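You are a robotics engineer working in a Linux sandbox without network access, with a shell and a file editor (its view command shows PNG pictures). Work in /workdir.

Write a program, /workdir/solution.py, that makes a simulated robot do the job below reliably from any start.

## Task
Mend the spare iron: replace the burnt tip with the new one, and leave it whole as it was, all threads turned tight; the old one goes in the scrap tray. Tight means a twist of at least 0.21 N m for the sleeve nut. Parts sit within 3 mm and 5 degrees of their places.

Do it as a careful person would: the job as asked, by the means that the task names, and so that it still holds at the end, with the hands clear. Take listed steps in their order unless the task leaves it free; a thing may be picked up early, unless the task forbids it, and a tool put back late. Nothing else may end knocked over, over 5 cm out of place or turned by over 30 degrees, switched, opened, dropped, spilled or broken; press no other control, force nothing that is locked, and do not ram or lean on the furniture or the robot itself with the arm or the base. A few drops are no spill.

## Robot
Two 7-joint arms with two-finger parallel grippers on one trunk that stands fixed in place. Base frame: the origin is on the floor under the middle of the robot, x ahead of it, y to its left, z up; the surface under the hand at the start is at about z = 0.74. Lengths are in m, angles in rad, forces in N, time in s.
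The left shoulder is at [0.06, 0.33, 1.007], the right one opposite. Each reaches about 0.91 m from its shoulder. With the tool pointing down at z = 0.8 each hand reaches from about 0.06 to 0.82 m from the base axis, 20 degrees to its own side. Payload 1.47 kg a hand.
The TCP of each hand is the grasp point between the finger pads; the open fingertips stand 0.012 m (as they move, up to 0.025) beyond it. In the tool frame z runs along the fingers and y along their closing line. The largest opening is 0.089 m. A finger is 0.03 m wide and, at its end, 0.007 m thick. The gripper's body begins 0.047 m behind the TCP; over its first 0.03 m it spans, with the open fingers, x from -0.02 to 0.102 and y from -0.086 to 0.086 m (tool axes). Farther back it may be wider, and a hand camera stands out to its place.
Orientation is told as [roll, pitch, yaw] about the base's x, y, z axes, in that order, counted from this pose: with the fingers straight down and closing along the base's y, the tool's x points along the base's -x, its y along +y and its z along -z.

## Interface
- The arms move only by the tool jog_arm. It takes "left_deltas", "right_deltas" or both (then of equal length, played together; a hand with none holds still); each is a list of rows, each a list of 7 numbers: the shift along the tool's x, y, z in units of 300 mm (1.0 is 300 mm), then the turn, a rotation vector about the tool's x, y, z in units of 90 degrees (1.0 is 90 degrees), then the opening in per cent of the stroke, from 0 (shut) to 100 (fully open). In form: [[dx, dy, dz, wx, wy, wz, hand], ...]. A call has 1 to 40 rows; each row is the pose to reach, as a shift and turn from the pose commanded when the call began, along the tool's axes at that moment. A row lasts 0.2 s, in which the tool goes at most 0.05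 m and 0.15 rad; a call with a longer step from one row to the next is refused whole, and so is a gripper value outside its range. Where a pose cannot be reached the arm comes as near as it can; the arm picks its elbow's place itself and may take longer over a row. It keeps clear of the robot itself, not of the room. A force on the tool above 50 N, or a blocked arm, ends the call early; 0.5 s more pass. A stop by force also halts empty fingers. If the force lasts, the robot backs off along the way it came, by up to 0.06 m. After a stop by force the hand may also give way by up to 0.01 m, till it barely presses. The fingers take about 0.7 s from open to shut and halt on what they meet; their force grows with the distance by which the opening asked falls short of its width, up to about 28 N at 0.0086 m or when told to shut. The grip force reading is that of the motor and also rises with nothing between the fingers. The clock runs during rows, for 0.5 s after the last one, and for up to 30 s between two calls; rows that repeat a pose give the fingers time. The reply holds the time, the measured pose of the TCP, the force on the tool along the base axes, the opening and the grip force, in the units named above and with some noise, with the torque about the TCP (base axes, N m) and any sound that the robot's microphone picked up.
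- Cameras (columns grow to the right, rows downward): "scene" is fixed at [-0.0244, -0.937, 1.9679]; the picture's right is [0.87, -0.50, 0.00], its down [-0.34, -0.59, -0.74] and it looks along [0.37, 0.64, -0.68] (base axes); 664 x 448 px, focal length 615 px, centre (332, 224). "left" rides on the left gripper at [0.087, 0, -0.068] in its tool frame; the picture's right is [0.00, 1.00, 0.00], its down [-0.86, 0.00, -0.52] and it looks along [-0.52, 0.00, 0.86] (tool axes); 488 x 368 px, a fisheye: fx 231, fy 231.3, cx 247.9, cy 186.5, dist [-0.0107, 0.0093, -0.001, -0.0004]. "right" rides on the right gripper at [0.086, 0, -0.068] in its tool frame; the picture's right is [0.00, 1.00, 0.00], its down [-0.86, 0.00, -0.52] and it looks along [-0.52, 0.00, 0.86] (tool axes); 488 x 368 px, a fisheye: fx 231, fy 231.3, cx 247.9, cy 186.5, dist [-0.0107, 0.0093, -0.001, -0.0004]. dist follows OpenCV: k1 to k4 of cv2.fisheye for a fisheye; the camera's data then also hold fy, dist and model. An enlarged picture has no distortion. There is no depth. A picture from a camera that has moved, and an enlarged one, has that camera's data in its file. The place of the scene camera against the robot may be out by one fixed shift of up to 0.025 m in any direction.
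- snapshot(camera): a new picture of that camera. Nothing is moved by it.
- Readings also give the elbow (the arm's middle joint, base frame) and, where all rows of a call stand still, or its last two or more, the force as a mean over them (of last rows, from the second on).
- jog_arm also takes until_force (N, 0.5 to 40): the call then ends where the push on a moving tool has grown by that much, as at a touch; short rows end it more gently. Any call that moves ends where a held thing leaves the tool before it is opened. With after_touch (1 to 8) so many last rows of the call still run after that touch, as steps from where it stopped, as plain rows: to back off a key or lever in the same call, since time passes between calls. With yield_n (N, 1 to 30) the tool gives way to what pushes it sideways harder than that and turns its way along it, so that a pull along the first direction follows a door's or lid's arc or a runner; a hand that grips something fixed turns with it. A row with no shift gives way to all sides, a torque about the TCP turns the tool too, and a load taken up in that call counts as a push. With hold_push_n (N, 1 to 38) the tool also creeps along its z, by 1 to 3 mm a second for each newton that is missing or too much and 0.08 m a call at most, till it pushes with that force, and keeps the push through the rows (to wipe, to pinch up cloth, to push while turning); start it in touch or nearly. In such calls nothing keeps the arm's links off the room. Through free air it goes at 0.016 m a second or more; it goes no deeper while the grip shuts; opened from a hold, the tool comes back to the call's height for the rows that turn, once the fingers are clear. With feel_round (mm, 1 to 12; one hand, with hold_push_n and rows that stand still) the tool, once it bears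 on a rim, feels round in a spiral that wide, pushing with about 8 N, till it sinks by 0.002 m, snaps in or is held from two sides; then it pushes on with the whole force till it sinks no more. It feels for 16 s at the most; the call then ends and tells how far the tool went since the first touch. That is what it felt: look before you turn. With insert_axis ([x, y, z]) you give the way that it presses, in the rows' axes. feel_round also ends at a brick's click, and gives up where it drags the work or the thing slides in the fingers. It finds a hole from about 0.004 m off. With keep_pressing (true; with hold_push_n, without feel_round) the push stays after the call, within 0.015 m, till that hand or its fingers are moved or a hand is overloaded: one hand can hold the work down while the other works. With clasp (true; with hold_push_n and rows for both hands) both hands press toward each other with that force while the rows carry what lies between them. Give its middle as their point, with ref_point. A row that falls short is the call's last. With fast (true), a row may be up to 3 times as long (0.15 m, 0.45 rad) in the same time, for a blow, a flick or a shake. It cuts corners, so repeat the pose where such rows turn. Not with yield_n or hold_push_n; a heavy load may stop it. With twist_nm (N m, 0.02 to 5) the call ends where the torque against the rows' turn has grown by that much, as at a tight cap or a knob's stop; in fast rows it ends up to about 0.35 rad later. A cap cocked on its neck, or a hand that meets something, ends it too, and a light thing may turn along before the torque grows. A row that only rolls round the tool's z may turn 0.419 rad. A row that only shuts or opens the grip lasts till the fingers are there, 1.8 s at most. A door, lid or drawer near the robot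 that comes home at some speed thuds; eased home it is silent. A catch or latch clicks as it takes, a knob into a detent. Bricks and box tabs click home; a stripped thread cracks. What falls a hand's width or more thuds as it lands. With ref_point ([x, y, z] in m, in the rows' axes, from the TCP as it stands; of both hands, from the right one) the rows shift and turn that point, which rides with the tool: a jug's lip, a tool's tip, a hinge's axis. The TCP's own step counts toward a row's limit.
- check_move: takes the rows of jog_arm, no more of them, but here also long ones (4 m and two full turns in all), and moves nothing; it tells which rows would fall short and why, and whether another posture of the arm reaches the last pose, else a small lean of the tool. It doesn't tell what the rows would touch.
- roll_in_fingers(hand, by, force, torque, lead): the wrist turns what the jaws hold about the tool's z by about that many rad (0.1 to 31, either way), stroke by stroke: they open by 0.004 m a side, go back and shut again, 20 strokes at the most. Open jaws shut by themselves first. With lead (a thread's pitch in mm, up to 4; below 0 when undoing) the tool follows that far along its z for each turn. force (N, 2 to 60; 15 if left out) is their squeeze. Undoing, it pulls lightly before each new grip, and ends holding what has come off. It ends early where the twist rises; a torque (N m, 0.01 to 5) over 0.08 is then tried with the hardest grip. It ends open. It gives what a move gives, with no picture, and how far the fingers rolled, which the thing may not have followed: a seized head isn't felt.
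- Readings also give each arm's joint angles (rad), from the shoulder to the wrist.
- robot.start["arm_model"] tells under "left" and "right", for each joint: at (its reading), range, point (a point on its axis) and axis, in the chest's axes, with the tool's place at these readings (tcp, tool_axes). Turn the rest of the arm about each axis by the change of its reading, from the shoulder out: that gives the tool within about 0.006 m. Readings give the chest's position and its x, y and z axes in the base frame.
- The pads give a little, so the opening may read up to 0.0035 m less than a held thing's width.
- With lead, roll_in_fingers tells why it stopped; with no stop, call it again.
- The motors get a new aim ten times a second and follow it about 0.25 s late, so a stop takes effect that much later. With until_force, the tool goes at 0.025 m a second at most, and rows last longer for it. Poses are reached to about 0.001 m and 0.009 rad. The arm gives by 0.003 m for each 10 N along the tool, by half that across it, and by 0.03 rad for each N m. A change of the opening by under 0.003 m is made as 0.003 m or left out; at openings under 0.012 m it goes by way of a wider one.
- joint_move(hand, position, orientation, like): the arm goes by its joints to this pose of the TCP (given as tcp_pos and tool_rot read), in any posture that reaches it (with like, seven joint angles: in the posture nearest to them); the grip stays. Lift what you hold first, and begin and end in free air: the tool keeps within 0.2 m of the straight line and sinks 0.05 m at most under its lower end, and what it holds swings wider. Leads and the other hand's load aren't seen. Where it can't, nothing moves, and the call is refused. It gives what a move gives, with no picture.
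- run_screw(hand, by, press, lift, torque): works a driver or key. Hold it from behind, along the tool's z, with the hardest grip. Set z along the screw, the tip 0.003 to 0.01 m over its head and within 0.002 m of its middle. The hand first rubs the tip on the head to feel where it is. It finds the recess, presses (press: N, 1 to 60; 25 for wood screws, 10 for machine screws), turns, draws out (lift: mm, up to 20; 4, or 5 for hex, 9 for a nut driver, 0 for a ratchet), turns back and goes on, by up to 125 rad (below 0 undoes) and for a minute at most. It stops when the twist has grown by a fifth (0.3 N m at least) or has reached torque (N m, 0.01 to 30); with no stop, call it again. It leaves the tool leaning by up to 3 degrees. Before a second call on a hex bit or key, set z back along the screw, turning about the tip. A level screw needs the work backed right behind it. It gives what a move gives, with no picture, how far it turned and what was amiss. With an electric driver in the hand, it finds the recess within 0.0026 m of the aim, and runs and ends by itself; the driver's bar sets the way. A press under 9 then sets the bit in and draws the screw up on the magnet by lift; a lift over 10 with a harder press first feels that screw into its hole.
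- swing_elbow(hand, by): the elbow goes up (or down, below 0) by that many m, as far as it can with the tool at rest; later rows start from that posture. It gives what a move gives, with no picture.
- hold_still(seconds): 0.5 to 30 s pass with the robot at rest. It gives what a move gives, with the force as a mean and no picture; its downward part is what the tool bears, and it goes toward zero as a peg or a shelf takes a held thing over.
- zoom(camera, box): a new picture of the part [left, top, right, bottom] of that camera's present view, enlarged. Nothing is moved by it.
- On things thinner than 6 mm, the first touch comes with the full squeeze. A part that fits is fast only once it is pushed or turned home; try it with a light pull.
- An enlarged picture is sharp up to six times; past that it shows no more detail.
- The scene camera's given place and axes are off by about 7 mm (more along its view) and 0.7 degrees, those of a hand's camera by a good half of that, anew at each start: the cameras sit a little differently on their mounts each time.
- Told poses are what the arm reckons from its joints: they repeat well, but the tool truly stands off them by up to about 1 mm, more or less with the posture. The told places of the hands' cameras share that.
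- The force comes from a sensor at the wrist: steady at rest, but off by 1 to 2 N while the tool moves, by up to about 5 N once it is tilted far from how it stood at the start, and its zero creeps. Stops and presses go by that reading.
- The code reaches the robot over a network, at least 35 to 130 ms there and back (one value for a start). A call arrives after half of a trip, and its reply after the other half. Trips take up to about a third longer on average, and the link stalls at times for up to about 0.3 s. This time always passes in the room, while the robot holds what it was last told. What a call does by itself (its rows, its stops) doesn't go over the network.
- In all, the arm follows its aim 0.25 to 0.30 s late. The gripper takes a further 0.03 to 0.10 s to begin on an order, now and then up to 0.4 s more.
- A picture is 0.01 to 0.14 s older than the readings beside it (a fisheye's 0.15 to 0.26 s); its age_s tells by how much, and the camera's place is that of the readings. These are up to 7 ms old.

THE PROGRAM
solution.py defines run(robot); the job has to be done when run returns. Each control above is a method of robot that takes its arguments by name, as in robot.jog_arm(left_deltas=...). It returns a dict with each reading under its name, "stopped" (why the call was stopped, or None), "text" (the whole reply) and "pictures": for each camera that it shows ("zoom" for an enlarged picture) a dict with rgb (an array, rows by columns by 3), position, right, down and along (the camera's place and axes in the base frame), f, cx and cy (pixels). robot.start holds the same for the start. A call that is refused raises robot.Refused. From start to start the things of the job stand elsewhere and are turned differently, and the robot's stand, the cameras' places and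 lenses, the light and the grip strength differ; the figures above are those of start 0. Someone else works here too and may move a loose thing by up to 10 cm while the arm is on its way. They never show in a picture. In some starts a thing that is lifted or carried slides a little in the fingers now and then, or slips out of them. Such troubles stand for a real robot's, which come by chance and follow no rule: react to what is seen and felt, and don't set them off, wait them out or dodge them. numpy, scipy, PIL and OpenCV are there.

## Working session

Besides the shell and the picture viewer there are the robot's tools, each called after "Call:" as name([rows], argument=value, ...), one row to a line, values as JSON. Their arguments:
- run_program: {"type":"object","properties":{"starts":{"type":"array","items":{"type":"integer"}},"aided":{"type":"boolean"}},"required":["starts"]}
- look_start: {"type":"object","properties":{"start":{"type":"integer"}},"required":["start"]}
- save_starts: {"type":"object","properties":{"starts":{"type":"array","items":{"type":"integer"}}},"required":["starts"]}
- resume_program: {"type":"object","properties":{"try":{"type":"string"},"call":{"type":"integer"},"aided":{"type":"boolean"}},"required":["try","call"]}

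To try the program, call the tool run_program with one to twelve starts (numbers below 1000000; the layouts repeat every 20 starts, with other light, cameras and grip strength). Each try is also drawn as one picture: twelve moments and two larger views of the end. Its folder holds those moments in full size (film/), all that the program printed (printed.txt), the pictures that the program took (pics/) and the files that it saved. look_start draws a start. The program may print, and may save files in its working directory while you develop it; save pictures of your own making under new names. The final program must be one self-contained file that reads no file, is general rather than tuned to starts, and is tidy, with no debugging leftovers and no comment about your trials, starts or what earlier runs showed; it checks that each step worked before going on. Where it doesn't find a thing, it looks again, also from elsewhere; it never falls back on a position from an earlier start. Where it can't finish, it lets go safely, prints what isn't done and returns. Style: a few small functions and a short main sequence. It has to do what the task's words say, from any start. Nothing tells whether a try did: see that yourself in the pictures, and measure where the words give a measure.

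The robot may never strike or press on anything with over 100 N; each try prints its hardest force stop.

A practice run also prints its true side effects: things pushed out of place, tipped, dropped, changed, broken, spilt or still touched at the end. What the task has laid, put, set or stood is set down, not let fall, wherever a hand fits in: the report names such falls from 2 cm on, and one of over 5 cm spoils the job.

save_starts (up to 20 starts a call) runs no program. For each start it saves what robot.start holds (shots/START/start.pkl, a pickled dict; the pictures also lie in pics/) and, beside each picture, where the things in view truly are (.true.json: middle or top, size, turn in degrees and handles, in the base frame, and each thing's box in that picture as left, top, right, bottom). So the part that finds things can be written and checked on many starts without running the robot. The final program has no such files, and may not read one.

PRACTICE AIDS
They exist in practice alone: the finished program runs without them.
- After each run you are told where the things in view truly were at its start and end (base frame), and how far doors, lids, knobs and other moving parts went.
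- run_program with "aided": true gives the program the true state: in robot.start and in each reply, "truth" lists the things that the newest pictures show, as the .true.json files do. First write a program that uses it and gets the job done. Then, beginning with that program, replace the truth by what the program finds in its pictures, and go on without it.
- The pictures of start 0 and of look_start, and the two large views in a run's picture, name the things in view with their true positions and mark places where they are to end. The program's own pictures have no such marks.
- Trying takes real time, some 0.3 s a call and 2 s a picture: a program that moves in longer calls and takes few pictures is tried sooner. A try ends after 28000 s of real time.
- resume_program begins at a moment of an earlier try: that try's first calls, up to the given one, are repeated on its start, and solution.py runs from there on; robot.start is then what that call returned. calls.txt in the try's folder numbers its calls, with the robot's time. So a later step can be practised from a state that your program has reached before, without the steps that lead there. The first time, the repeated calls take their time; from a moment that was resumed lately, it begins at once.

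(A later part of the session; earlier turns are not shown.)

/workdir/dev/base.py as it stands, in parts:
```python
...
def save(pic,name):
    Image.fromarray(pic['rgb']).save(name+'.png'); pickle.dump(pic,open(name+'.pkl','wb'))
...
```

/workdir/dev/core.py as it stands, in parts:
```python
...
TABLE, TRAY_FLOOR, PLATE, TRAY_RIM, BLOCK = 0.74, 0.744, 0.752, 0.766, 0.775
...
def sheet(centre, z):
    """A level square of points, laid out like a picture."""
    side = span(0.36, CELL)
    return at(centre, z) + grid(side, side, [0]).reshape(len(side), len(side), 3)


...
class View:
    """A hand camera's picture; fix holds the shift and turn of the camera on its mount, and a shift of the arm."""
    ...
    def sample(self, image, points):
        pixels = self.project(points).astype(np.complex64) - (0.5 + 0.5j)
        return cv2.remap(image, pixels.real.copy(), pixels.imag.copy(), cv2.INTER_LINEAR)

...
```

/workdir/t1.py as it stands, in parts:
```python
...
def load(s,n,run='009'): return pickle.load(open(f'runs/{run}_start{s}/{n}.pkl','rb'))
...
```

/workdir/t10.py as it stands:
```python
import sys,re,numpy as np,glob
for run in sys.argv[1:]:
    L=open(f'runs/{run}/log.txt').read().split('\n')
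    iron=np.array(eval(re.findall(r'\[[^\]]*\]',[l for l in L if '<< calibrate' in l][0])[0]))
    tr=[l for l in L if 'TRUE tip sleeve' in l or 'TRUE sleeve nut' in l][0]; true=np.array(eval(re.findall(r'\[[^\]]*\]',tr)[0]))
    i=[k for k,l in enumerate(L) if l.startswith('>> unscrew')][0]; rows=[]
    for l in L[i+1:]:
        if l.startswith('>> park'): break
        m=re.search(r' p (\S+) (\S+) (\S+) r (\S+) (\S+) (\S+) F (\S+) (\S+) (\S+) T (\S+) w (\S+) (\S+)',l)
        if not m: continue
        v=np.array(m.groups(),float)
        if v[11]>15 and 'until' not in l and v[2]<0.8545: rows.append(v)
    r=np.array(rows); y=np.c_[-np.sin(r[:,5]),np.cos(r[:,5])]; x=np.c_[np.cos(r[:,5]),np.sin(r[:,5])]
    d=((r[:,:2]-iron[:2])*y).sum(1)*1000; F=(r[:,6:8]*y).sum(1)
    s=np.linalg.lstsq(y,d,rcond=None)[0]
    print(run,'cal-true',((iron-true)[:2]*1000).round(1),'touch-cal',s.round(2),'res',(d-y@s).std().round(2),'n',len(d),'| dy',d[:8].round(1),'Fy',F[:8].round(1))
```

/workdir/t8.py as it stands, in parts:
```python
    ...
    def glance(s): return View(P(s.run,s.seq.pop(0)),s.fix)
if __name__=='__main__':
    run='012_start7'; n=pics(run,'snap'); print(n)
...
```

Call:
run_program(starts=[14,16,13,1,2,3,4,5,7,8], aided=true)

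```text
start 14: the program ran to its end; ended at 244 s after 191 calls; force stops 0; side effects: none; picture: runs/017_start14/film.png
truly, at the start (base frame, m): new tip middle [0.443, -0.109, 0.783], turned -63.0 degrees; tip sleeve middle [0.405, 0.04, 0.851], turned -90.0 degrees; sleeve nut middle [0.405, 0.04, 0.829], turned -90.0 degrees; burnt tip middle [0.405, 0.04, 0.861], turned -90.0 degrees; scrap tray top [0.37, 0.178, 0.744], turned -90.0 degrees; power supply switch middle [0.478, -0.23, 0.782], turned to -12.0 degrees (shut -12.0, open 12.0); tip stand middle [0.478, -0.091, 0.751], turned 27.0 degrees; power supply middle [0.55, -0.278, 0.792], turned -90.0 degrees; black plug middle [0.418, -0.259, 0.746], turned -90.0 degrees; black plug middle [0.424, -0.321, 0.746], turned -90.0 degrees; leaflet middle [0.689, 0.043, 0.873], turned -89.0 degrees; black test lead middle [0.316, -0.29, 0.743]; scrap tray middle [0.37, 0.178, 0.753], turned -90.0 degrees; red plug middle [0.425, -0.382, 0.746], turned -90.0 degrees; red test lead middle [0.317, -0.412, 0.743]; red plug middle [0.417, -0.444, 0.746], turned -90.0 degrees
truly, at the end (base frame, m): new tip middle [0.312, 0.087, 0.746], turned -83.0 degrees; tip sleeve middle [0.325, 0.039, 0.748], turned 179.0 degrees; sleeve nut middle [0.531, 0.142, 0.747], turned -38.0 degrees; burnt tip middle [0.502, 0.007, 0.746], turned 80.0 degrees; scrap tray top [0.37, 0.178, 0.744], turned -90.0 degrees; tip stand middle [0.478, -0.091, 0.751], turned 27.0 degrees; power supply switch middle [0.478, -0.23, 0.782], turned to -12.0 degrees (shut -12.0, open 12.0); black plug middle [0.418, -0.259, 0.746], turned -90.0 degrees; power supply middle [0.55, -0.278, 0.792], turned -90.0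 degrees; leaflet middle [0.689, 0.043, 0.873], turned -89.0 degrees; black test lead middle [0.316, -0.29, 0.743]; black plug middle [0.424, -0.321, 0.746], turned -90.0 degrees; scrap tray middle [0.37, 0.178, 0.753], turned -90.0 degrees; red plug middle [0.425, -0.382, 0.746], turned -90.0 degrees
truly, parts that move: power supply switch turns from -12 (shut) to 12 (open) degrees: -12 at the start, -12 to -12 on the way, -12 at the end

start 16: the program ran to its end; ended at 247 s after 183 calls; force stops 0; side effects: none; picture: runs/017_start16/film.png
truly, at the start (base frame, m): new tip middle [0.427, -0.059, 0.783], turned -116.0 degrees; tip sleeve middle [0.405, 0.09, 0.851], turned -90.0 degrees; sleeve nut middle [0.405, 0.09, 0.829], turned -90.0 degrees; burnt tip middle [0.405, 0.09, 0.861], turned -90.0 degrees; scrap tray top [0.37, 0.228, 0.744], turned -90.0 degrees; tip stand middle [0.463, -0.076, 0.751], turned -26.0 degrees; power supply switch middle [0.478, -0.179, 0.782], turned to -12.0 degrees (shut -12.0, open 12.0); black plug middle [0.418, -0.209, 0.746], turned -90.0 degrees; power supply middle [0.55, -0.228, 0.792], turned -90.0 degrees; black test lead middle [0.317, -0.24, 0.743]; black plug middle [0.424, -0.271, 0.746], turned -90.0 degrees; leaflet middle [0.7, 0.103, 0.873], turned -88.0 degrees; scrap tray middle [0.37, 0.228, 0.753], turned -90.0 degrees; red plug middle [0.425, -0.332, 0.746], turned -90.0 degrees; red test lead middle [0.317, -0.362, 0.743]
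truly, at the end (base frame, m): new tip middle [0.456, 0.008, 0.771], turned -165.0 degrees; tip sleeve middle [0.364, -0.065, 0.748], turned -79.0 degrees; sleeve nut middle [0.329, -0.017, 0.747], turned -1.0 degrees; burnt tip middle [0.334, -0.044, 0.771], turned -95.0 degrees; scrap tray top [0.37, 0.228, 0.744], turned -90.0 degrees; tip stand middle [0.463, -0.076, 0.751], turned -26.0 degrees; power supply switch middle [0.478, -0.179, 0.782], turned to -12.0 degrees (shut -12.0, open 12.0); black plug middle [0.418, -0.209, 0.746], turned -90.0 degrees; power supply middle [0.55, -0.228, 0.792], turned -90.0 degrees; black test lead middle [0.317, -0.24, 0.743]; leaflet middle [0.7, 0.103, 0.873], turned -88.0 degrees; black plug middle [0.424, -0.271, 0.746], turned -90.0 degrees; scrap tray middle [0.37, 0.228, 0.753], turned -90.0 degrees; red plug middle [0.425, -0.332, 0.746], turned -90.0 degrees
truly, parts that move: power supply switch turns from -12 (shut) to 12 (open) degrees: -12 at the start, -12 to -12 on the way, -12 at the end

start 13: the program crashed; ended at 210 s after 142 calls; force stops 0; side effects: none; picture: runs/017_start13/film.png
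truly, at the start (base frame, m): new tip middle [0.344, -0.165, 0.783], turned -102.0 degrees; tip sleeve middle [0.405, -0.01, 0.851], turned -90.0 degrees; sleeve nut middle [0.405, -0.01, 0.829], turned -90.0 degrees; burnt tip middle [0.405, -0.01, 0.861], turned -90.0 degrees; scrap tray top [0.37, 0.128, 0.744], turned -90.0 degrees; scrap tray middle [0.37, 0.128, 0.753], turned -90.0 degrees; tip stand middle [0.384, -0.173, 0.751], turned -12.0 degrees; power supply switch middle [0.478, -0.279, 0.782], turned to -12.0 degrees (shut -12.0, open 12.0); leaflet middle [0.596, -0.019, 0.873], turned -95.0 degrees; black plug middle [0.418, -0.309, 0.746], turned -90.0 degrees; power supply middle [0.55, -0.328, 0.792], turned -90.0 degrees; black test lead middle [0.317, -0.34, 0.743]
truly, at the end (base frame, m): new tip middle [0.344, -0.165, 0.783], turned -101.0 degrees; tip sleeve middle [0.344, -0.165, 0.773], turned -98.0 degrees; sleeve nut middle [0.474, -0.044, 0.748], turned 63.0 degrees; burnt tip middle [0.481, -0.165, 0.746], turned 8.0 degrees; scrap tray top [0.37, 0.128, 0.744], turned -90.0 degrees; tip stand middle [0.384, -0.173, 0.751], turned -12.0 degrees; power supply switch middle [0.478, -0.279, 0.782], turned to -12.0 degrees (shut -12.0, open 12.0); black plug middle [0.418, -0.309, 0.746], turned -90.0 degrees; leaflet middle [0.614, -0.021, 0.873], turned -94.0 degrees; power supply middle [0.55, -0.328, 0.792], turned -90.0 degrees; black plug middle [0.424, -0.371, 0.746], turned -90.0 degrees; black test lead middle [0.317, -0.34, 0.743]; red plug middle [0.425, -0.432, 0.746], turned -90.0 degrees; scrap tray middle [0.37, 0.128, 0.753], turned -90.0 degrees; red test lead middle [0.317, -0.462, 0.743]; red plug middle [0.417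, -0.494, 0.746], turned -90.0 degrees
truly, parts that move: power supply switch turns from -12 (shut) to 12 (open) degrees: -12 at the start, -12 to -12 on the way, -12 at the end
Traceback (most recent call last):
  File "solution.py", line 983, in run
    pull_off(hand,OLD_TIP,bench.on_iron(OLD_TIP)); drop()
                                                   ~~~~^^
  File "solution.py", line 972, in drop
    hand.travel(g.tcp,g.yaw,g.tilt); hand.held=None; hand.grip(0.06); hand.move(at(hand.pos,TRAVEL))
    ~~~~~~~~~~~^^^^^^^^^^^^^^^^^^^^
  File "solution.py", line 232, in travel
    if pos[2] < TRAVEL and self.move(pos, rest=2, step=0.03):
                           ~~~~~~~~~^^^^^^^^^^^^^^^^^^^^^^^^
  File "solution.py", line 954, in _mv
    return _move(self, pos, yaw, tilt, **k)
  File "solution.py", line 217, in move
    return self.jog([(share * shift, share * turn) for share in shares], **options)
           ~~~~~~~~^^^^^^^^^^^^^^^^^^^^^^^^^^^^^^^^^^^^^^^^^^^^^^^^^^^^^^^^^^^^^^^^
  File "solution.py", line 203, in jog
    raise Trouble(f"the {lost.name} slipped out of the fingers")
<run_path>.Trouble: the burnt tip slipped out of the fingers

start 1: the program ran to its end; ended at 247 s after 186 calls; force stops 0; side effects: iron tip burnt was dropped, not set down; picture: runs/017_start1/film.png
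truly, at the start (base frame, m): new tip middle [0.466, -0.124, 0.783], turned -57.0 degrees; tip sleeve middle [0.455, 0.04, 0.851], turned -90.0 degrees; sleeve nut middle [0.455, 0.04, 0.829], turned -90.0 degrees; burnt tip middle [0.455, 0.04, 0.861], turned -90.0 degrees; scrap tray top [0.42, 0.178, 0.744], turned -90.0 degrees; power supply switch middle [0.528, -0.229, 0.782], turned to -12.0 degrees (shut -12.0, open 12.0); black plug middle [0.468, -0.259, 0.746], turned -90.0 degrees; tip stand middle [0.499, -0.102, 0.751], turned 33.0 degrees; power supply middle [0.6, -0.278, 0.792], turned -90.0 degrees; black test lead middle [0.367, -0.29, 0.743]; black plug middle [0.474, -0.321, 0.746], turned -90.0 degrees; scrap tray middle [0.42, 0.178, 0.753], turned -90.0 degrees; red plug middle [0.475, -0.382, 0.746], turned -90.0 degrees; red test lead middle [0.367, -0.412, 0.743]; leaflet middle [0.696, 0.025, 0.873], turned -90.0 degrees; red plug middle [0.467, -0.444, 0.746], turned -90.0 degrees
truly, at the end (base frame, m): new tip middle [0.393, -0.104, 0.746], turned -85.0 degrees; tip sleeve middle [0.397, 0.123, 0.76], turned -172.0 degrees; sleeve nut middle [0.46, 0.114, 0.747], turned -35.0 degrees; burnt tip middle [0.551, 0.137, 0.746], turned -151.0 degrees; scrap tray top [0.42, 0.178, 0.744], turned -90.0 degrees; tip stand middle [0.499, -0.102, 0.751], turned 33.0 degrees; power supply switch middle [0.528, -0.229, 0.782], turned to -12.0 degrees (shut -12.0, open 12.0); leaflet middle [0.696, 0.025, 0.873], turned -90.0 degrees; black plug middle [0.468, -0.259, 0.746], turned -90.0 degrees; power supply middle [0.6, -0.278, 0.792], turned -90.0 degrees; black test lead middle [0.367, -0.29, 0.743]; black plug middle [0.474, -0.321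, 0.746], turned -90.0 degrees; scrap tray middle [0.42, 0.178, 0.753], turned -90.0 degrees; red plug middle [0.475, -0.382, 0.746], turned -90.0 degrees
truly, parts that move: power supply switch turns from -12 (shut) to 12 (open) degrees: -12 at the start, -12 to -12 on the way, -12 at the end

start 2: the program crashed; ended at 215 s after 142 calls; force stops 0; side effects: none; picture: runs/017_start2/film.png
truly, at the start (base frame, m): new tip middle [0.378, -0.156, 0.783], turned -108.0 degrees; tip sleeve middle [0.405, -0.01, 0.851], turned -90.0 degrees; sleeve nut middle [0.405, -0.01, 0.829], turned -90.0 degrees; burnt tip middle [0.405, -0.01, 0.861], turned -90.0 degrees; scrap tray top [0.296, -0.035, 0.744], turned 169.0 degrees; power supply switch middle [0.478, -0.279, 0.782], turned to -12.0 degrees (shut -12.0, open 12.0); power supply middle [0.55, -0.328, 0.792], turned -90.0 degrees; black plug middle [0.418, -0.309, 0.746], turned -90.0 degrees; tip stand middle [0.416, -0.169, 0.751], turned -18.0 degrees; black test lead middle [0.317, -0.34, 0.743]; black plug middle [0.424, -0.371, 0.746], turned -90.0 degrees; scrap tray middle [0.296, -0.035, 0.753], turned 169.0 degrees; red plug middle [0.425, -0.432, 0.746], turned -90.0 degrees; leaflet middle [0.658, -0.031, 0.873], turned -89.0 degrees; red test lead middle [0.317, -0.462, 0.743]; red plug middle [0.417, -0.494, 0.746], turned -90.0 degrees
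truly, at the end (base frame, m): new tip middle [0.378, -0.156, 0.783], turned -108.0 degrees; tip sleeve middle [0.507, -0.002, 0.76], turned -138.0 degrees; sleeve nut middle [0.453, -0.063, 0.747], turned -50.0 degrees; burnt tip middle [0.378, 0.165, 0.746], turned 175.0 degrees; scrap tray top [0.296, -0.035, 0.744], turned 169.0 degrees; scrap tray middle [0.296, -0.035, 0.753], turned 169.0 degrees; leaflet middle [0.658, -0.031, 0.873], turned -89.0 degrees; tip stand middle [0.416, -0.169, 0.751], turned -18.0 degrees
truly, parts that move: power supply switch turns from -12 (shut) to 12 (open) degrees: -12 at the start, -12 to -12 on the way, -12 at the end
Traceback (most recent call last):
  File "solution.py", line 983, in run
    pull_off(hand,OLD_TIP,bench.on_iron(OLD_TIP)); drop()
                                                   ~~~~^^
  File "solution.py", line 972, in drop
    hand.travel(g.tcp,g.yaw,g.tilt); hand.held=None; hand.grip(0.06); hand.move(at(hand.pos,TRAVEL))
    ~~~~~~~~~~~^^^^^^^^^^^^^^^^^^^^
  File "solution.py", line 230, in travel
    if self.move(at(pos, max(pos[2], TRAVEL)), yaw, tilt, rest=2):
       ~~~~~~~~~^^^^^^^^^^^^^^^^^^^^^^^^^^^^^^^^^^^^^^^^^^^^^^^^^
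  File "solution.py", line 954, in _mv
    return _move(self, pos, yaw, tilt, **k)
  File "solution.py", line 217, in move
    return self.jog([(share * shift, share * turn) for share in shares], **options)
           ~~~~~~~~^^^^^^^^^^^^^^^^^^^^^^^^^^^^^^^^^^^^^^^^^^^^^^^^^^^^^^^^^^^^^^^^
  File "solution.py", line 203, in jog
    raise Trouble(f"the {lost.name} slipped out of the fingers")
<run_path>.Trouble: the burnt tip slipped out of the fingers

start 3: the program ran to its end; ended at 250 s after 184 calls; force stops 0; side effects: none; picture: runs/017_start3/film.png
truly, at the start (base frame, m): new tip middle [0.488, -0.146, 0.783], turned -88.0 degrees; tip sleeve middle [0.455, -0.06, 0.851], turned -90.0 degrees; sleeve nut middle [0.455, -0.06, 0.829], turned -90.0 degrees; burnt tip middle [0.455, -0.06, 0.861], turned -90.0 degrees; scrap tray top [0.42, 0.078, 0.744], turned -90.0 degrees; power supply switch middle [0.528, -0.329, 0.782], turned to -12.0 degrees (shut -12.0, open 12.0); tip stand middle [0.528, -0.145, 0.751], turned 2.0 degrees; black plug middle [0.468, -0.359, 0.746], turned -90.0 degrees; black test lead middle [0.367, -0.39, 0.743]; power supply middle [0.6, -0.378, 0.792], turned -90.0 degrees; black plug middle [0.474, -0.421, 0.746], turned -90.0 degrees; scrap tray middle [0.42, 0.078, 0.753], turned -90.0 degrees; leaflet middle [0.714, -0.084, 0.873], turned -90.0 degrees; red plug middle [0.475, -0.482, 0.746], turned -90.0 degrees; red test lead middle [0.367, -0.512, 0.743]; red plug middle [0.467, -0.544, 0.746], turned -90.0 degrees
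truly, at the end (base frame, m): new tip middle [0.581, -0.036, 0.746], turned 28.0 degrees; tip sleeve middle [0.424, 0.057, 0.762], turned 105.0 degrees; sleeve nut middle [0.545, -0.003, 0.748], turned 77.0 degrees; burnt tip middle [0.455, -0.178, 0.746], turned -138.0 degrees; scrap tray top [0.42, 0.078, 0.744], turned -90.0 degrees; power supply switch middle [0.528, -0.329, 0.782], turned to -12.0 degrees (shut -12.0, open 12.0); tip stand middle [0.528, -0.145, 0.751], turned 2.0 degrees; leaflet middle [0.714, -0.084, 0.873], turned -90.0 degrees; black plug middle [0.468, -0.359, 0.746], turned -90.0 degrees; power supply middle [0.6, -0.378, 0.792], turned -90.0 degrees; black test lead middle [0.367, -0.39, 0.743]; black plug middle [0.474, -0.421, 0.746], turned -90.0 degrees; scrap tray middle [0.42, 0.078, 0.753], turned -90.0 degrees; red plug middle [0.475, -0.482, 0.746], turned -90.0 degrees
truly, parts that move: power supply switch turns from -12 (shut) to 12 (open) degrees: -12 at the start, -12 to -12 on the way, -12 at the end

start 4: the program crashed; ended at 197 s after 135 calls; force stops 0; side effects: none; picture: runs/017_start4/film.png
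truly, at the start (base frame, m): new tip middle [0.3, 0.02, 0.783], turned -75.0 degrees; tip sleeve middle [0.455, 0.09, 0.851], turned -90.0 degrees; sleeve nut middle [0.455, 0.09, 0.829], turned -90.0 degrees; burnt tip middle [0.455, 0.09, 0.861], turned -90.0 degrees; scrap tray top [0.545, 0.049, 0.744], turned -108.0 degrees; power supply switch middle [0.528, -0.18, 0.782], turned to -12.0 degrees (shut -12.0, open 12.0); tip stand middle [0.339, 0.031, 0.751], turned 15.0 degrees; black plug middle [0.468, -0.209, 0.746], turned -90.0 degrees; black test lead middle [0.366, -0.24, 0.743]; scrap tray middle [0.545, 0.049, 0.753], turned -108.0 degrees; power supply middle [0.6, -0.228, 0.792], turned -90.0 degrees; black plug middle [0.474, -0.271, 0.746], turned -90.0 degrees; red plug middle [0.475, -0.332, 0.746], turned -90.0 degrees; leaflet middle [0.745, 0.073, 0.873], turned -87.0 degrees; red test lead middle [0.367, -0.362, 0.743]
truly, at the end (base frame, m): new tip middle [0.3, 0.02, 0.783], turned -75.0 degrees; tip sleeve middle [0.386, 0.144, 0.761], turned -135.0 degrees; sleeve nut middle [0.602, 0.103, 0.747], turned 27.0 degrees; burnt tip middle [0.386, 0.145, 0.771], turned -132.0 degrees; scrap tray top [0.545, 0.049, 0.744], turned -108.0 degrees; scrap tray middle [0.545, 0.049, 0.753], turned -108.0 degrees; tip stand middle [0.339, 0.031, 0.751], turned 15.0 degrees; leaflet middle [0.745, 0.073, 0.873], turned -87.0 degrees; power supply switch middle [0.528, -0.18, 0.782], turned to -12.0 degrees (shut -12.0, open 12.0); black plug middle [0.468, -0.209, 0.746], turned -90.0 degrees; power supply middle [0.6, -0.228, 0.792], turned -90.0 degrees; black test lead middle [0.366, -0.24, 0.743]; black plug middle [0.474, -0.271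, 0.746], turned -90.0 degrees
truly, parts that move: power supply switch turns from -12 (shut) to 12 (open) degrees: -12 at the start, -12 to -12 on the way, -12 at the end; light switch rocker turns from -7 (shut) to 7 (open) degrees: 7 at the start, 7 to 7 on the way, 7 at the end
Traceback (most recent call last):
  File "solution.py", line 983, in run
    pull_off(hand,OLD_TIP,bench.on_iron(OLD_TIP)); drop()
    ~~~~~~~~^^^^^^^^^^^^^^^^^^^^^^^^^^^^^^^^^^^^^
  File "solution.py", line 920, in g
    try: r = f(*a, **k)
             ~^^^^^^^^^
  File "solution.py", line 702, in pull_off
    yaw = np.mean(yaw_range(foot)) if tilt else np.clip(hand.yaw, *yaw_range(foot))
                                                                   ~~~~~~~~~^^^^^^
  File "solution.py", line 72, in yaw_range
    bearing = np.arctan2(*(point[:2] - SHOULDER)[::-1])
                           ~~~~~^^^^
TypeError: 'NoneType' object is not subscriptable

start 5: the program ran to its end; ended at 239 s after 193 calls; force stops 0; side effects: none; picture: runs/017_start5/film.png
truly, at the start (base frame, m): new tip middle [0.503, -0.061, 0.783], turned -63.0 degrees; tip sleeve middle [0.455, 0.04, 0.851], turned -90.0 degrees; sleeve nut middle [0.455, 0.04, 0.829], turned -90.0 degrees; burnt tip middle [0.455, 0.04, 0.861], turned -90.0 degrees; scrap tray top [0.359, 0.029, 0.744], turned -173.0 degrees; power supply switch middle [0.528, -0.229, 0.782], turned to -12.0 degrees (shut -12.0, open 12.0); black plug middle [0.468, -0.259, 0.746], turned -90.0 degrees; power supply middle [0.6, -0.278, 0.792], turned -90.0 degrees; black test lead middle [0.367, -0.29, 0.743]; black plug middle [0.474, -0.321, 0.746], turned -90.0 degrees; tip stand middle [0.538, -0.043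, 0.751], turned 27.0 degrees; red plug middle [0.475, -0.382, 0.746], turned -90.0 degrees; scrap tray middle [0.359, 0.029, 0.753], turned -173.0 degrees; red test lead middle [0.367, -0.412, 0.743]; red plug middle [0.467, -0.444, 0.746], turned -90.0 degrees; test box middle [0.605, -0.475, 0.801], turned -90.0 degrees
truly, at the end (base frame, m): new tip middle [0.393, 0.189, 0.746], turned -84.0 degrees; tip sleeve middle [0.493, 0.179, 0.76], turned -153.0 degrees; sleeve nut middle [0.467, 0.221, 0.748], turned 108.0 degrees; burnt tip middle [0.574, 0.056, 0.746], turned -108.0 degrees; scrap tray top [0.359, 0.029, 0.744], turned -173.0 degrees; power supply switch middle [0.528, -0.229, 0.782], turned to -12.0 degrees (shut -12.0, open 12.0); tip stand middle [0.538, -0.043, 0.751], turned 27.0 degrees; scrap tray middle [0.359, 0.029, 0.753], turned -173.0 degrees; black plug middle [0.468, -0.259, 0.746], turned -90.0 degrees; power supply middle [0.6, -0.278, 0.792], turned -90.0 degrees; black test lead middle [0.367, -0.29, 0.743]; leaflet middle [0.747, 0.05, 0.873], turned -91.0 degrees; black plug middle [0.474, -0.321, 0.746], turned -90.0 degrees; red plug middle [0.475, -0.382, 0.746], turned -90.0 degrees
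truly, parts that move: power supply switch turns from -12 (shut) to 12 (open) degrees: -12 at the start, -12 to -12 on the way, -12 at the end; light switch rocker turns from -7 (shut) to 7 (open) degrees: 7 at the start, 7 to 7 on the way, 7 at the end

start 7: the program crashed; ended at 164 s after 112 calls; force stops 0; side effects: iron tip burnt is still touched; picture: runs/017_start7/film.png
truly, at the start (base frame, m): new tip middle [0.322, -0.149, 0.783], turned -53.0 degrees; tip sleeve middle [0.455, -0.06, 0.851], turned -90.0 degrees; sleeve nut middle [0.455, -0.06, 0.829], turned -90.0 degrees; burnt tip middle [0.455, -0.06, 0.861], turned -90.0 degrees; scrap tray top [0.42, 0.078, 0.744], turned -90.0 degrees; tip stand middle [0.354, -0.125, 0.751], turned 37.0 degrees; scrap tray middle [0.42, 0.078, 0.753], turned -90.0 degrees; power supply switch middle [0.528, -0.329, 0.782], turned to -12.0 degrees (shut -12.0, open 12.0); black test lead middle [0.367, -0.39, 0.743]; black plug middle [0.468, -0.359, 0.746], turned -90.0 degrees
truly, at the end (base frame, m): new tip middle [0.322, -0.149, 0.783], turned -53.0 degrees; tip sleeve middle [0.455, -0.06, 0.854], turned -85.0 degrees; sleeve nut middle [0.455, -0.06, 0.835], turned 64.0 degrees; burnt tip middle [0.455, -0.06, 0.864], turned -89.0 degrees; scrap tray top [0.42, 0.078, 0.744], turned -90.0 degrees; tip stand middle [0.354, -0.125, 0.751], turned 37.0 degrees; scrap tray middle [0.42, 0.078, 0.753], turned -90.0 degrees; leaflet middle [0.676, -0.067, 0.873], turned -81.0 degrees; power supply switch middle [0.528, -0.329, 0.782], turned to -12.0 degrees (shut -12.0, open 12.0); black plug middle [0.468, -0.359, 0.746], turned -90.0 degrees; power supply middle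 [0.6, -0.378, 0.792], turned -90.0 degrees; black test lead middle [0.367, -0.39, 0.743]; black plug middle [0.474, -0.421, 0.746], turned -90.0 degrees
truly, parts that move: power supply switch turns from -12 (shut) to 12 (open) degrees: -12 at the start, -12 to -12 on the way, -12 at the end
Traceback (most recent call last):
  File "solution.py", line 981, in run
    unscrew(hand,bench.on_iron(NUT)); drop()
    ~~~~~~~^^^^^^^^^^^^^^^^^^^^^^^^^
  File "solution.py", line 920, in g
    try: r = f(*a, **k)
             ~^^^^^^^^^
  File "solution.py", line 725, in unscrew
    if not hand.feel(hand.pos[2] + 0.07, 12.0, 0.004):
           ~~~~~~~~~^^^^^^^^^^^^^^^^^^^^^^^^^^^^^^^^^
  File "solution.py", line 237, in feel
    return self.move(at(self.pos, z), step=step, until_force=force)
           ~~~~~~~~~^^^^^^^^^^^^^^^^^^^^^^^^^^^^^^^^^^^^^^^^^^^^^^^
  File "solution.py", line 954, in _mv
    return _move(self, pos, yaw, tilt, **k)
  File "solution.py", line 217, in move
    return self.jog([(share * shift, share * turn) for share in shares], **options)
           ~~~~~~~~^^^^^^^^^^^^^^^^^^^^^^^^^^^^^^^^^^^^^^^^^^^^^^^^^^^^^^^^^^^^^^^^
  File "solution.py", line 203, in jog
    raise Trouble(f"the {lost.name} slipped out of the fingers")
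<run_path>.Trouble: the sleeve nut slipped out of the fingers

start 8: the program ran to its end; ended at 262 s after 200 calls; force stops 0; side effects: none; picture: runs/017_start8/film.png
truly, at the start (base frame, m): new tip middle [0.398, -0.126, 0.783], turned -108.0 degrees; tip sleeve middle [0.455, -0.06, 0.851], turned -90.0 degrees; sleeve nut middle [0.455, -0.06, 0.829], turned -90.0 degrees; burnt tip middle [0.455, -0.06, 0.861], turned -90.0 degrees; scrap tray top [0.42, 0.078, 0.744], turned -90.0 degrees; tip stand middle [0.436, -0.139, 0.751], turned -18.0 degrees; power supply switch middle [0.528, -0.329, 0.782], turned to -12.0 degrees (shut -12.0, open 12.0); scrap tray middle [0.42, 0.078, 0.753], turned -90.0 degrees; black test lead middle [0.367, -0.39, 0.743]; black plug middle [0.468, -0.359, 0.746], turned -90.0 degrees
truly, at the end (base frame, m): new tip middle [0.495, -0.192, 0.746], turned -109.0 degrees; tip sleeve middle [0.564, 0.072, 0.748], turned 155.0 degrees; sleeve nut middle [0.381, 0.069, 0.751], turned 7.0 degrees; burnt tip middle [0.52, -0.23, 0.746], turned -134.0 degrees; scrap tray top [0.42, 0.078, 0.744], turned -90.0 degrees; tip stand middle [0.436, -0.139, 0.751], turned -18.0 degrees; power supply switch middle [0.528, -0.329, 0.782], turned to -12.0 degrees (shut -12.0, open 12.0); leaflet middle [0.701, -0.064, 0.873], turned -89.0 degrees; black plug middle [0.468, -0.359, 0.746], turned -90.0 degrees; power supply middle [0.6, -0.378, 0.792], turned -90.0 degrees; black test lead middle [0.367, -0.39, 0.743]; black plug middle [0.474, -0.421, 0.746], turned -90.0 degrees; scrap tray middle [0.42, 0.078, 0.753], turned -90.0 degrees; red plug middle [0.475, -0.482, 0.746], turned -90.0 degrees
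truly, parts that move: power supply switch turns from -12 (shut) to 12 (open) degrees: -12 at the start, -12 to -12 on the way, -12 at the end
```

```bash
cd /workdir && grep -A9 '>> pull_off sleeve' runs/017_start4/log.txt | cut -c1-180; python t10.py 017_start{14,16,13,1,2,3,4,5,8} | cut -c1-70; for s in 14 16 13 1 2 3 4 5 8; do grep -A7 '>> pull_off sleeve' runs/017_start$s/log.txt | grep -E 'n2 g0|HELD' | cut -c1-130 | tr '\n' ' '; echo; done; for s in 13 2 7; do grep -B5 -A3 'left the tool' runs/017_start$s/log.txt | cut -c1-190; echo; done; grep -h ONIRON runs/017*/log.txt | awk '{print $3,$6,$7}' | sort | tr '\n' ';'
```

```text
>> pull_off sleeve [0.4554, 0.0897, 0.8288]
 #123 jog_ t176 n3 g37  p 0.4512 0.0864 0.9548 r 0.002 0.002 0.018 F 0.19 -0.13 0.18 T 0.01 w 0.0329 0.1 q7 -2.321 
 #124 jog_ t178 n3 g37  p 0.4518 0.0869 0.9264 r 0.002 0.002 0.018 F 0.19 0.06 -0.48 T -0.01 w 0.0329 0.1 q7 -2.318 
 #125 jog_ t181 n12 g37 {'until_force': 4.0} p 0.4521 0.0862 0.8667 r 0.002 0.002 0.009 F 0.2 -0.1 0.0 T -0.01 w 0.0329 0.1 q7 -2.302 
 #126 jog_ t182 n2 g0  p 0.4521 0.0889 0.8668 r 0.004 0.002 0.01 F 0.95 2.65 -0.05 T 0.01 w 0.0144 28.0 q7 -2.3 
      HELD tip sleeve [-0.0029, 0.0, 0.0158] tilt 0 yaw -84.0
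 #127 jog_ t186 n18 g0 {'until_force': 12.0} p 0.4521 0.0871 0.9369 r 0.002 0.002 0.009 F 0.0 -0.2 -0.6 T 0.0 w 0.0144 28.0 q7 -2.304 
      TRUE burnt tip [0.455, 0.087, 0.928] tilt 2 yaw -84.0
 #128 jog_ t187 n1 g0  p 0.4519 0.0866 0.9548 r 0.0 0.003 0.009 F 0.2 0.1 -0.9 T 0.0 w 0.0144 27.7 q7 -2.306 
      TRUE burnt tip [0.455, 0.087, 0.946] tilt 2 yaw -84.0
017_start14 cal-true [ 0.5 -0.1] touch-cal [  2.81 -13.75] res 33.75 n
017_start16 cal-true [-1.7  0.2] touch-cal [ -0.62 -36.08] res 48.79 n
017_start13 cal-true [0.7 0.6] touch-cal [ -8.08 -11.96] res 34.28 n 1
017_start1 cal-true [ 0.9 -0.3] touch-cal [ -3.75 -14.08] res 35.75 n 
017_start2 cal-true [0.6 0.5] touch-cal [-0.4  -0.27] res 0.11 n 18 | 
017_start3 cal-true [0.8 1. ] touch-cal [-1.4   2.94] res 20.13 n 20 |
017_start4 cal-true [-0.7  0.4] touch-cal [-1.24 -1.66] res 4.98 n 19 
017_start5 cal-true [-0.7  1. ] touch-cal [10.1 -1.3] res 28.36 n 21 |
017_start8 cal-true [-1.1  0. ] touch-cal [-8.24 -3.44] res 16.63 n 21
 #127 jog_ t182 n2 g0  p 0.4041 0.0407 0.8672 r 0.0 0.003 0.002 F -0.03 0.02 -0.3 T 0.01 w 0.0144 28.0 q7 -2.253        HELD tip sleeve [-0.0009, -0.0007, 0.0162] tilt 0 yaw -90.0 
 #126 jog_ t186 n2 g0  p 0.4042 0.0903 0.8668 r -0.002 0.0 0.0 F -0.33 0.21 -0.1 T 0.0 w 0.0144 27.6 q7 -2.145        HELD tip sleeve [0.0002, -0.0003, 0.0158] tilt 1 yaw -91.0 
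 #124 jog_ t180 n2 g0  p 0.405 -0.0099 0.8687 r 0.004 0.003 -0.002 F 0.18 0.03 0.02 T 0.0 w 0.0145 27.9 q7 -2.349        HELD tip sleeve [-0.0001, -0.0002, 0.0177] tilt 0 yaw -89.0 
 #127 jog_ t183 n2 g0  p 0.4553 0.0399 0.8675 r -0.004 0.0 -0.002 F -0.23 -0.34 0.05 T 0.0 w 0.0145 28.2 q7 -2.648        HELD tip sleeve [0.0003, 0.0002, 0.0165] tilt 0 yaw -89.0 
 #125 jog_ t187 n2 g0  p 0.4051 -0.0101 0.8692 r -0.007 0.0 -0.002 F 0.12 0.11 0.05 T 0.0 w 0.0144 28.0 q7 -2.421        HELD tip sleeve [-0.0009, 0.0002, 0.0182] tilt 0 yaw -92.0 
 #124 jog_ t183 n2 g0  p 0.4551 -0.0601 0.8681 r -0.002 0.002 -0.001 F 0.57 0.19 0.08 T 0.0 w 0.0144 27.8 q7 -2.78        HELD tip sleeve [0.0001, 0.0001, 0.0171] tilt 0 yaw -89.0 
 #126 jog_ t182 n2 g0  p 0.4521 0.0889 0.8668 r 0.004 0.002 0.01 F 0.95 2.65 -0.05 T 0.01 w 0.0144 28.0 q7 -2.3        HELD tip sleeve [-0.0029, 0.0, 0.0158] tilt 0 yaw -84.0 
 #125 jog_ t176 n2 g0  p 0.4551 0.0407 0.8667 r 0.0 0.0 0.0 F -0.04 0.02 0.69 T 0.0 w 0.0145 28.3 q7 -2.642        HELD tip sleeve [0.0001, 0.0003, 0.0157] tilt 1 yaw -90.0 
 #127 jog_ t191 n2 g0  p 0.4547 -0.0603 0.8683 r 0.0 0.002 -0.002 F 0.43 0.11 -0.08 T -0.01 w 0.0144 27.8 q7 -2.508        HELD tip sleeve [-0.0013, 0.0003, 0.0173] tilt 0 yaw -89.0 
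      HELD burnt tip [-0.0011, -0.0003, 0.0152] tilt 0 yaw -92.0
 #139 jog_ t205 n1 g0  p 0.4045 -0.01 0.9555 r 0.0 -0.002 0.0 F 0.2 -0.3 -0.4 T 0.0 w 0.0107 28.5 q7 -2.389 
 #140 check_move {} every row is in reach
 #141 jog_ t208 n12 g0  p 0.4401 -0.1568 0.9551 r 0.004 1.0 -0.728 F 0.18 -1.54 0.51 T -0.12 w 0.0107 28.1 q7 -2.501 
      HELD burnt tip [-0.0012, -0.0003, 0.015] tilt 57 yaw -133.0
 #142 jog_ t210 n5 g0  p 0.4399 -0.1566 0.882 r 0.004 1.0 -0.728 F 0.72 -1.65 0.12 T -0.1 w 0.0 22.5 q7 -2.592 | stopped in row 5 (right hand): the held thing left the tool; the commanded po
      TRUE burnt tip [0.479, -0.165, 0.746] tilt 90 yaw 8.0

 #138 jog_ t208 n2 g0  p 0.4053 -0.0099 0.8705 r -0.002 0.0 0.003 F 0.2 0.18 0.01 T 0.0 w 0.0108 27.6 q7 -2.435 
      HELD burnt tip [0.0003, -0.0001, 0.0095] tilt 0 yaw -92.0
 #139 jog_ t212 n18 g0 {'until_force': 12.0} p 0.4055 -0.0097 0.9413 r -0.002 -0.001 0.003 F 0.0 0.1 -0.1 T 0.01 w 0.0108 28.0 q7 -2.403 
 #140 jog_ t213 n1 g0  p 0.4052 -0.0098 0.9547 r -0.002 0.0 0.003 F 0.0 0.4 -0.1 T 0.0 w 0.0108 28.4 q7 -2.4 
 #141 check_move {} every row is in reach
 #142 jog_ t215 n7 g0  p 0.3594 0.1425 0.955 r 0.0 -0.501 -0.182 F 0.41 0.48 -0.02 T -0.02 w 0.0 21.7 q7 -1.51 | stopped in row 7 (right hand): the held thing left the tool; the commanded po
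      TRUE burnt tip [0.378, 0.165, 0.746] tilt 90 yaw 175.0

 #107 jog_ t154 n1 g44  p 0.4545 -0.0602 0.8535 r 0.004 -0.002 1.93 F 0.0 -0.1 0.1 T 0.0 w 0.0384 0.0 q7 1.787 
 #108 jog_ t154 n1 g44 {'until_force': 4.0} p 0.4544 -0.0602 0.8535 r 0.004 -0.002 1.93 F -0.2 -0.1 0.2 T 0.0 w 0.0384 0.0 q7 1.787 
 #109 jog_ t156 n2 g0  p 0.4545 -0.0602 0.8535 r 0.0 0.005 1.931 F 0.17 -0.14 0.15 T -0.03 w 0.03 27.9 q7 1.799 
 #110 jog_ t158 n11 g0  p 0.4547 -0.0601 0.8539 r -0.002 0.0 0.152 F -0.1 0.2 0.3 T 0.0 w 0.03 28.0 q7 -2.642 
 #111 jog_ t160 n7 g0 {'until_force': 5.0} p 0.455 -0.0602 0.86 r -0.002 0.0 0.152 F -0.1 -0.2 -0.5 T 0.0 w 0.03 28.1 q7 -2.646 
 #112 jog_ t164 n18 g0 {'until_force': 12.0} p 0.455 -0.0599 0.9094 r -0.002 0.0 0.152 F -0.1 0.0 -0.4 T 0.01 w 0.0048 26.2 q7 -2.669 | stopped in row 13 (right hand): the held thing left th
      TRUE tip sleeve [0.455, -0.06, 0.854] tilt 0 yaw -85.0
      TRUE burnt tip [0.455, -0.06, 0.864] tilt 0 yaw -89.0
!! unscrew the sleeve nut slipped out of the fingers

10.3 0.8205],0.6019) seatonly;10.3 0.8214],0.5581) seatonly;10.3 0.8214],0.568) seatonly;10.3 0.8217],0.6144) seatonly;10.3 0.8223],0.579) seatonly;10.3 0.8226],0.5432) seatonly;10.3 0.822],0.5732) seatonly;10.3 0.822],0.5852) seatonly;10.3 0.822],0.5922) seatonly;10.3 0.822],0.6161) seatonly;5.4 0.8288],0.6821) seatonly;5.4 0.8294],0.6299) seatonly;5.4 0.8294],0.6614) seatonly;5.4 0.8294],0.6623) seatonly;5.4 0.8297],0.5483) seatonly;5.4 0.8297],0.6817) seatonly;5.4 0.8303],0.6413) seatonly;5.4 0.8312],0.6523) seatonly;5.4 0.8387],0.1239) seatonly;9.55 0.8288],0.5462) seatonly;9.55 0.8291],0.5194) seatonly;9.55 0.8291],0.5446) seatonly;9.55 0.8294],0.5255) seatonly;9.55 0.8297],0.5415) seatonly;9.55 0.8303],0.5189) seatonly;9.55 0.8306],0.5166) seatonly;9.55 0.8309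],0.5359) seatonly;9.55 0.8315],0.4972) seatonly;
```

```bash
cd /workdir && grep -B16 '>> pull_off sleeve' runs/017_start4/log.txt | cut -c1-220; cat > t11.py <<'E'
from t8 import *
from PIL import Image
S=[14,16,1,3,5,8]
o=Image.new('RGB',(488*3,368*2))
for i,s in enumerate(S):
    d=pickle.load(open(f'runs/017_start{s}/data.pkl','rb'))
    k,p,truth,z=d['scenes'][0]
    o.paste(Image.fromarray(p['rgb']),((i%3)*488,(i//3)*368))
    print(s,[(t['name'],t['tilt']) for t in truth if t['name'] in ('new tip','burnt tip','tip sleeve','sleeve nut')],[len(x[3]) for x in d['scenes']])
o.save('v.png')
E
python t11.py
```

```text
 #110 jog_ t157 n2 g0  p 0.4552 0.0899 0.8537 r 0.002 -0.005 2.15 F 0.52 0.32 0.06 T 0.01 w 0.0292 28.4 q7 1.632 
 #111 jog_ t160 n11 g0  p 0.4553 0.0897 0.8544 r 0.002 0.002 0.367 F 1.6 1.2 -0.1 T 0.0 w 0.0292 28.0 q7 -2.573 
 #112 jog_ t162 n7 g0 {'until_force': 5.0} p 0.4551 0.0896 0.8607 r 0.0 0.003 0.363 F 0.2 -0.2 -0.6 T -0.01 w 0.0292 28.2 q7 -2.571 
 #113 jog_ t166 n18 g0 {'until_force': 12.0} p 0.4555 0.0894 0.9308 r 0.0 0.003 0.363 F -0.1 -0.1 -0.3 T 0.0 w 0.0292 27.8 q7 -2.592 
 #114 jog_ t167 n1 g0  p 0.4552 0.0898 0.9553 r 0.0 0.002 0.363 F 0.1 -0.2 -0.4 T 0.0 w 0.0292 28.1 q7 -2.597 
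 #115 check_move {} right hand would fall short: row 2 (row 2: the arm is stretched; short by 0.01 m and 0.035
 #116 check_move {} every row is in reach
 #117 jog_ t169 n7 g0  p 0.6043 0.1024 0.9538 r -0.002 -0.002 -0.181 F -0.2 0.1 -0.6 T -0.01 w 0.0292 27.7 q7 -2.258 
 #118 jog_ t170 n5 g0  p 0.6065 0.1025 0.8818 r -0.002 -0.002 -0.188 F 0.24 0.0 -0.61 T 0.01 w 0.0292 27.6 q7 -2.258 
 #119 jog_ t172 n2 g67  p 0.6064 0.1026 0.8817 r -0.002 -0.002 -0.188 F 0.05 -0.09 -0.01 T 0.01 w 0.0596 0.1 q7 -2.258  heard: thud
      TRUE sleeve nut [0.602, 0.103, 0.747] tilt 0 yaw 27.0
 #120 jog_ t173 n2 g67  p 0.6061 0.1024 0.9542 r 0.007 0.0 -0.189 F 0.1 0.1 0.2 T 0.0 w 0.0596 0.1 q7 -2.276 
 #121 jog_ t175 n6 g67  p 0.4504 0.0856 0.9548 r 0.002 0.002 0.018 F -0.49 -0.18 -0.05 T 0.0 w 0.0596 0.1 q7 -2.321 
 #122 zoom {'camera': 'right', 'box': [167, 99, 324, 256]} 
   ONIRON 7 9.55 ([0.4557, 0.0892, 0.8288],0.5462) seatonly 0.5462
<< on_iron [0.4554, 0.0897, 0.8288] 
>> pull_off sleeve [0.4554, 0.0897, 0.8288]
14 [('new tip', 90), ('tip sleeve', 94), ('sleeve nut', 0), ('burnt tip', 90)] [11, 11]
16 [('new tip', 0), ('tip sleeve', 94), ('sleeve nut', 0), ('burnt tip', 0)] [10, 6]
1 [('new tip', 90), ('tip sleeve', 0), ('sleeve nut', 0), ('burnt tip', 90)] [9, 6]
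3 [('new tip', 90), ('tip sleeve', 129), ('sleeve nut', 180), ('burnt tip', 90)] [9, 7]
5 [('new tip', 90), ('tip sleeve', 0), ('sleeve nut', 180), ('burnt tip', 90)] [9, 9]
8 [('new tip', 90), ('tip sleeve', 94), ('sleeve nut', 0), ('burnt tip', 90)] [9, 7]
```

View /workdir/v.png

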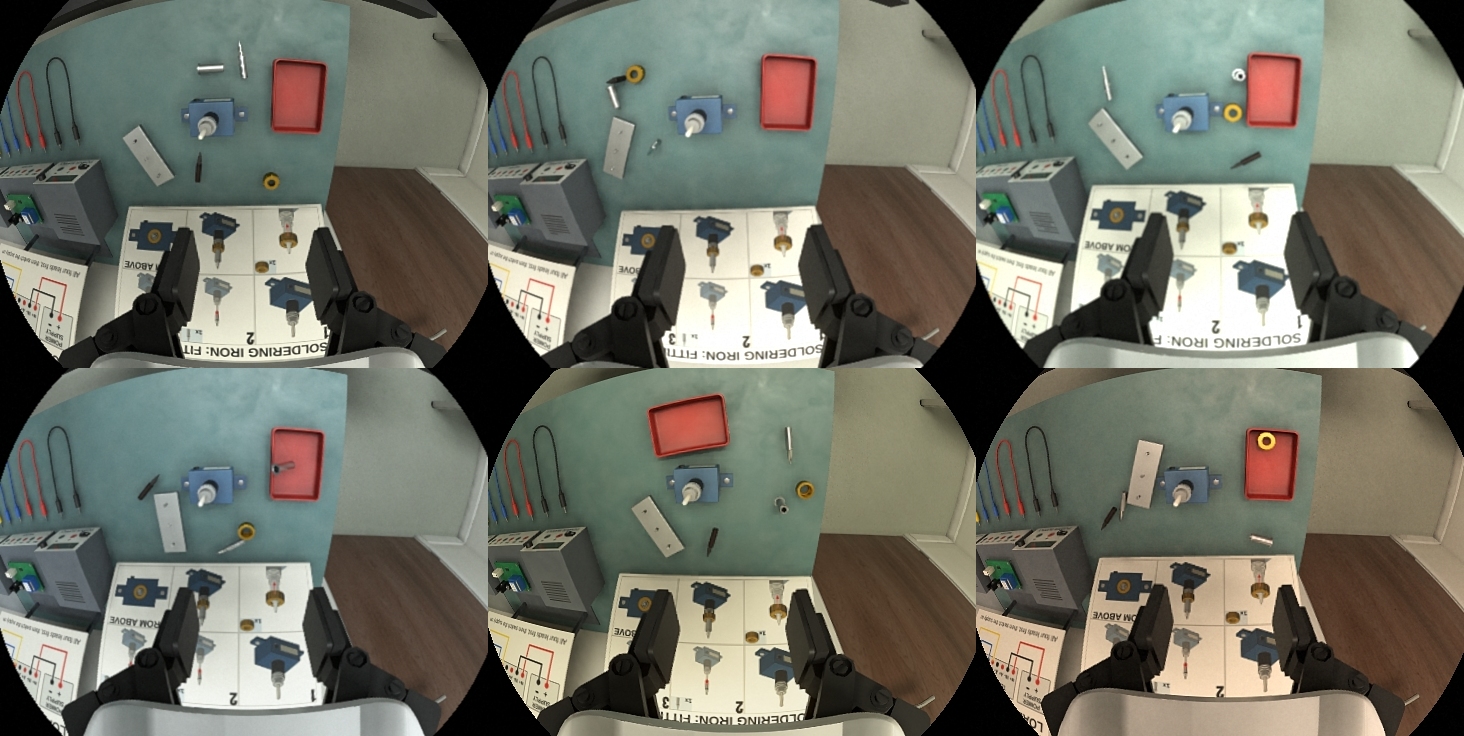

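```bash
cd /workdir && cat > t12.py <<'E'
from t8 import *
from PIL import Image
S=[14,16,1,3,5,8]
def change(before,view,iron,floor):
    cells=sheet(iron,TABLE+0.007)
    ch=cv2.GaussianBlur(view.sample(view.light,cells)-before.sample(before.light,cells),(0,0),1.0)
    base=np.dstack([ndimage.median_filter(ch[::3,::3,c],11) for c in range(3)])
    ch=ch-cv2.resize(base,ch.shape[:2],interpolation=cv2.INTER_LINEAR)
    return np.linalg.norm(ch,axis=-1)
if __name__=='__main__':
  o=Image.new('RGB',(361*4,361*3))
  for i,s in enumerate(S):
    d=pickle.load(open(f'runs/017_start{s}/data.pkl','rb'))
    for k,p,truth,z in d['scenes']:
        c=change(View(d['first'][k],d['fix']),View(p,d['fix']),d['iron'],d['floor'])
        im=np.dstack([np.clip(c*600,0,255),np.clip((c>0.15)*200,0,255),d['floor']*90]).astype(np.uint8)
        j=2*i+k; o.paste(Image.fromarray(im),((j%4)*361,(j//4)*361))
  o.save('v.png')
E
python t12.py
```

```text
(no output)
```

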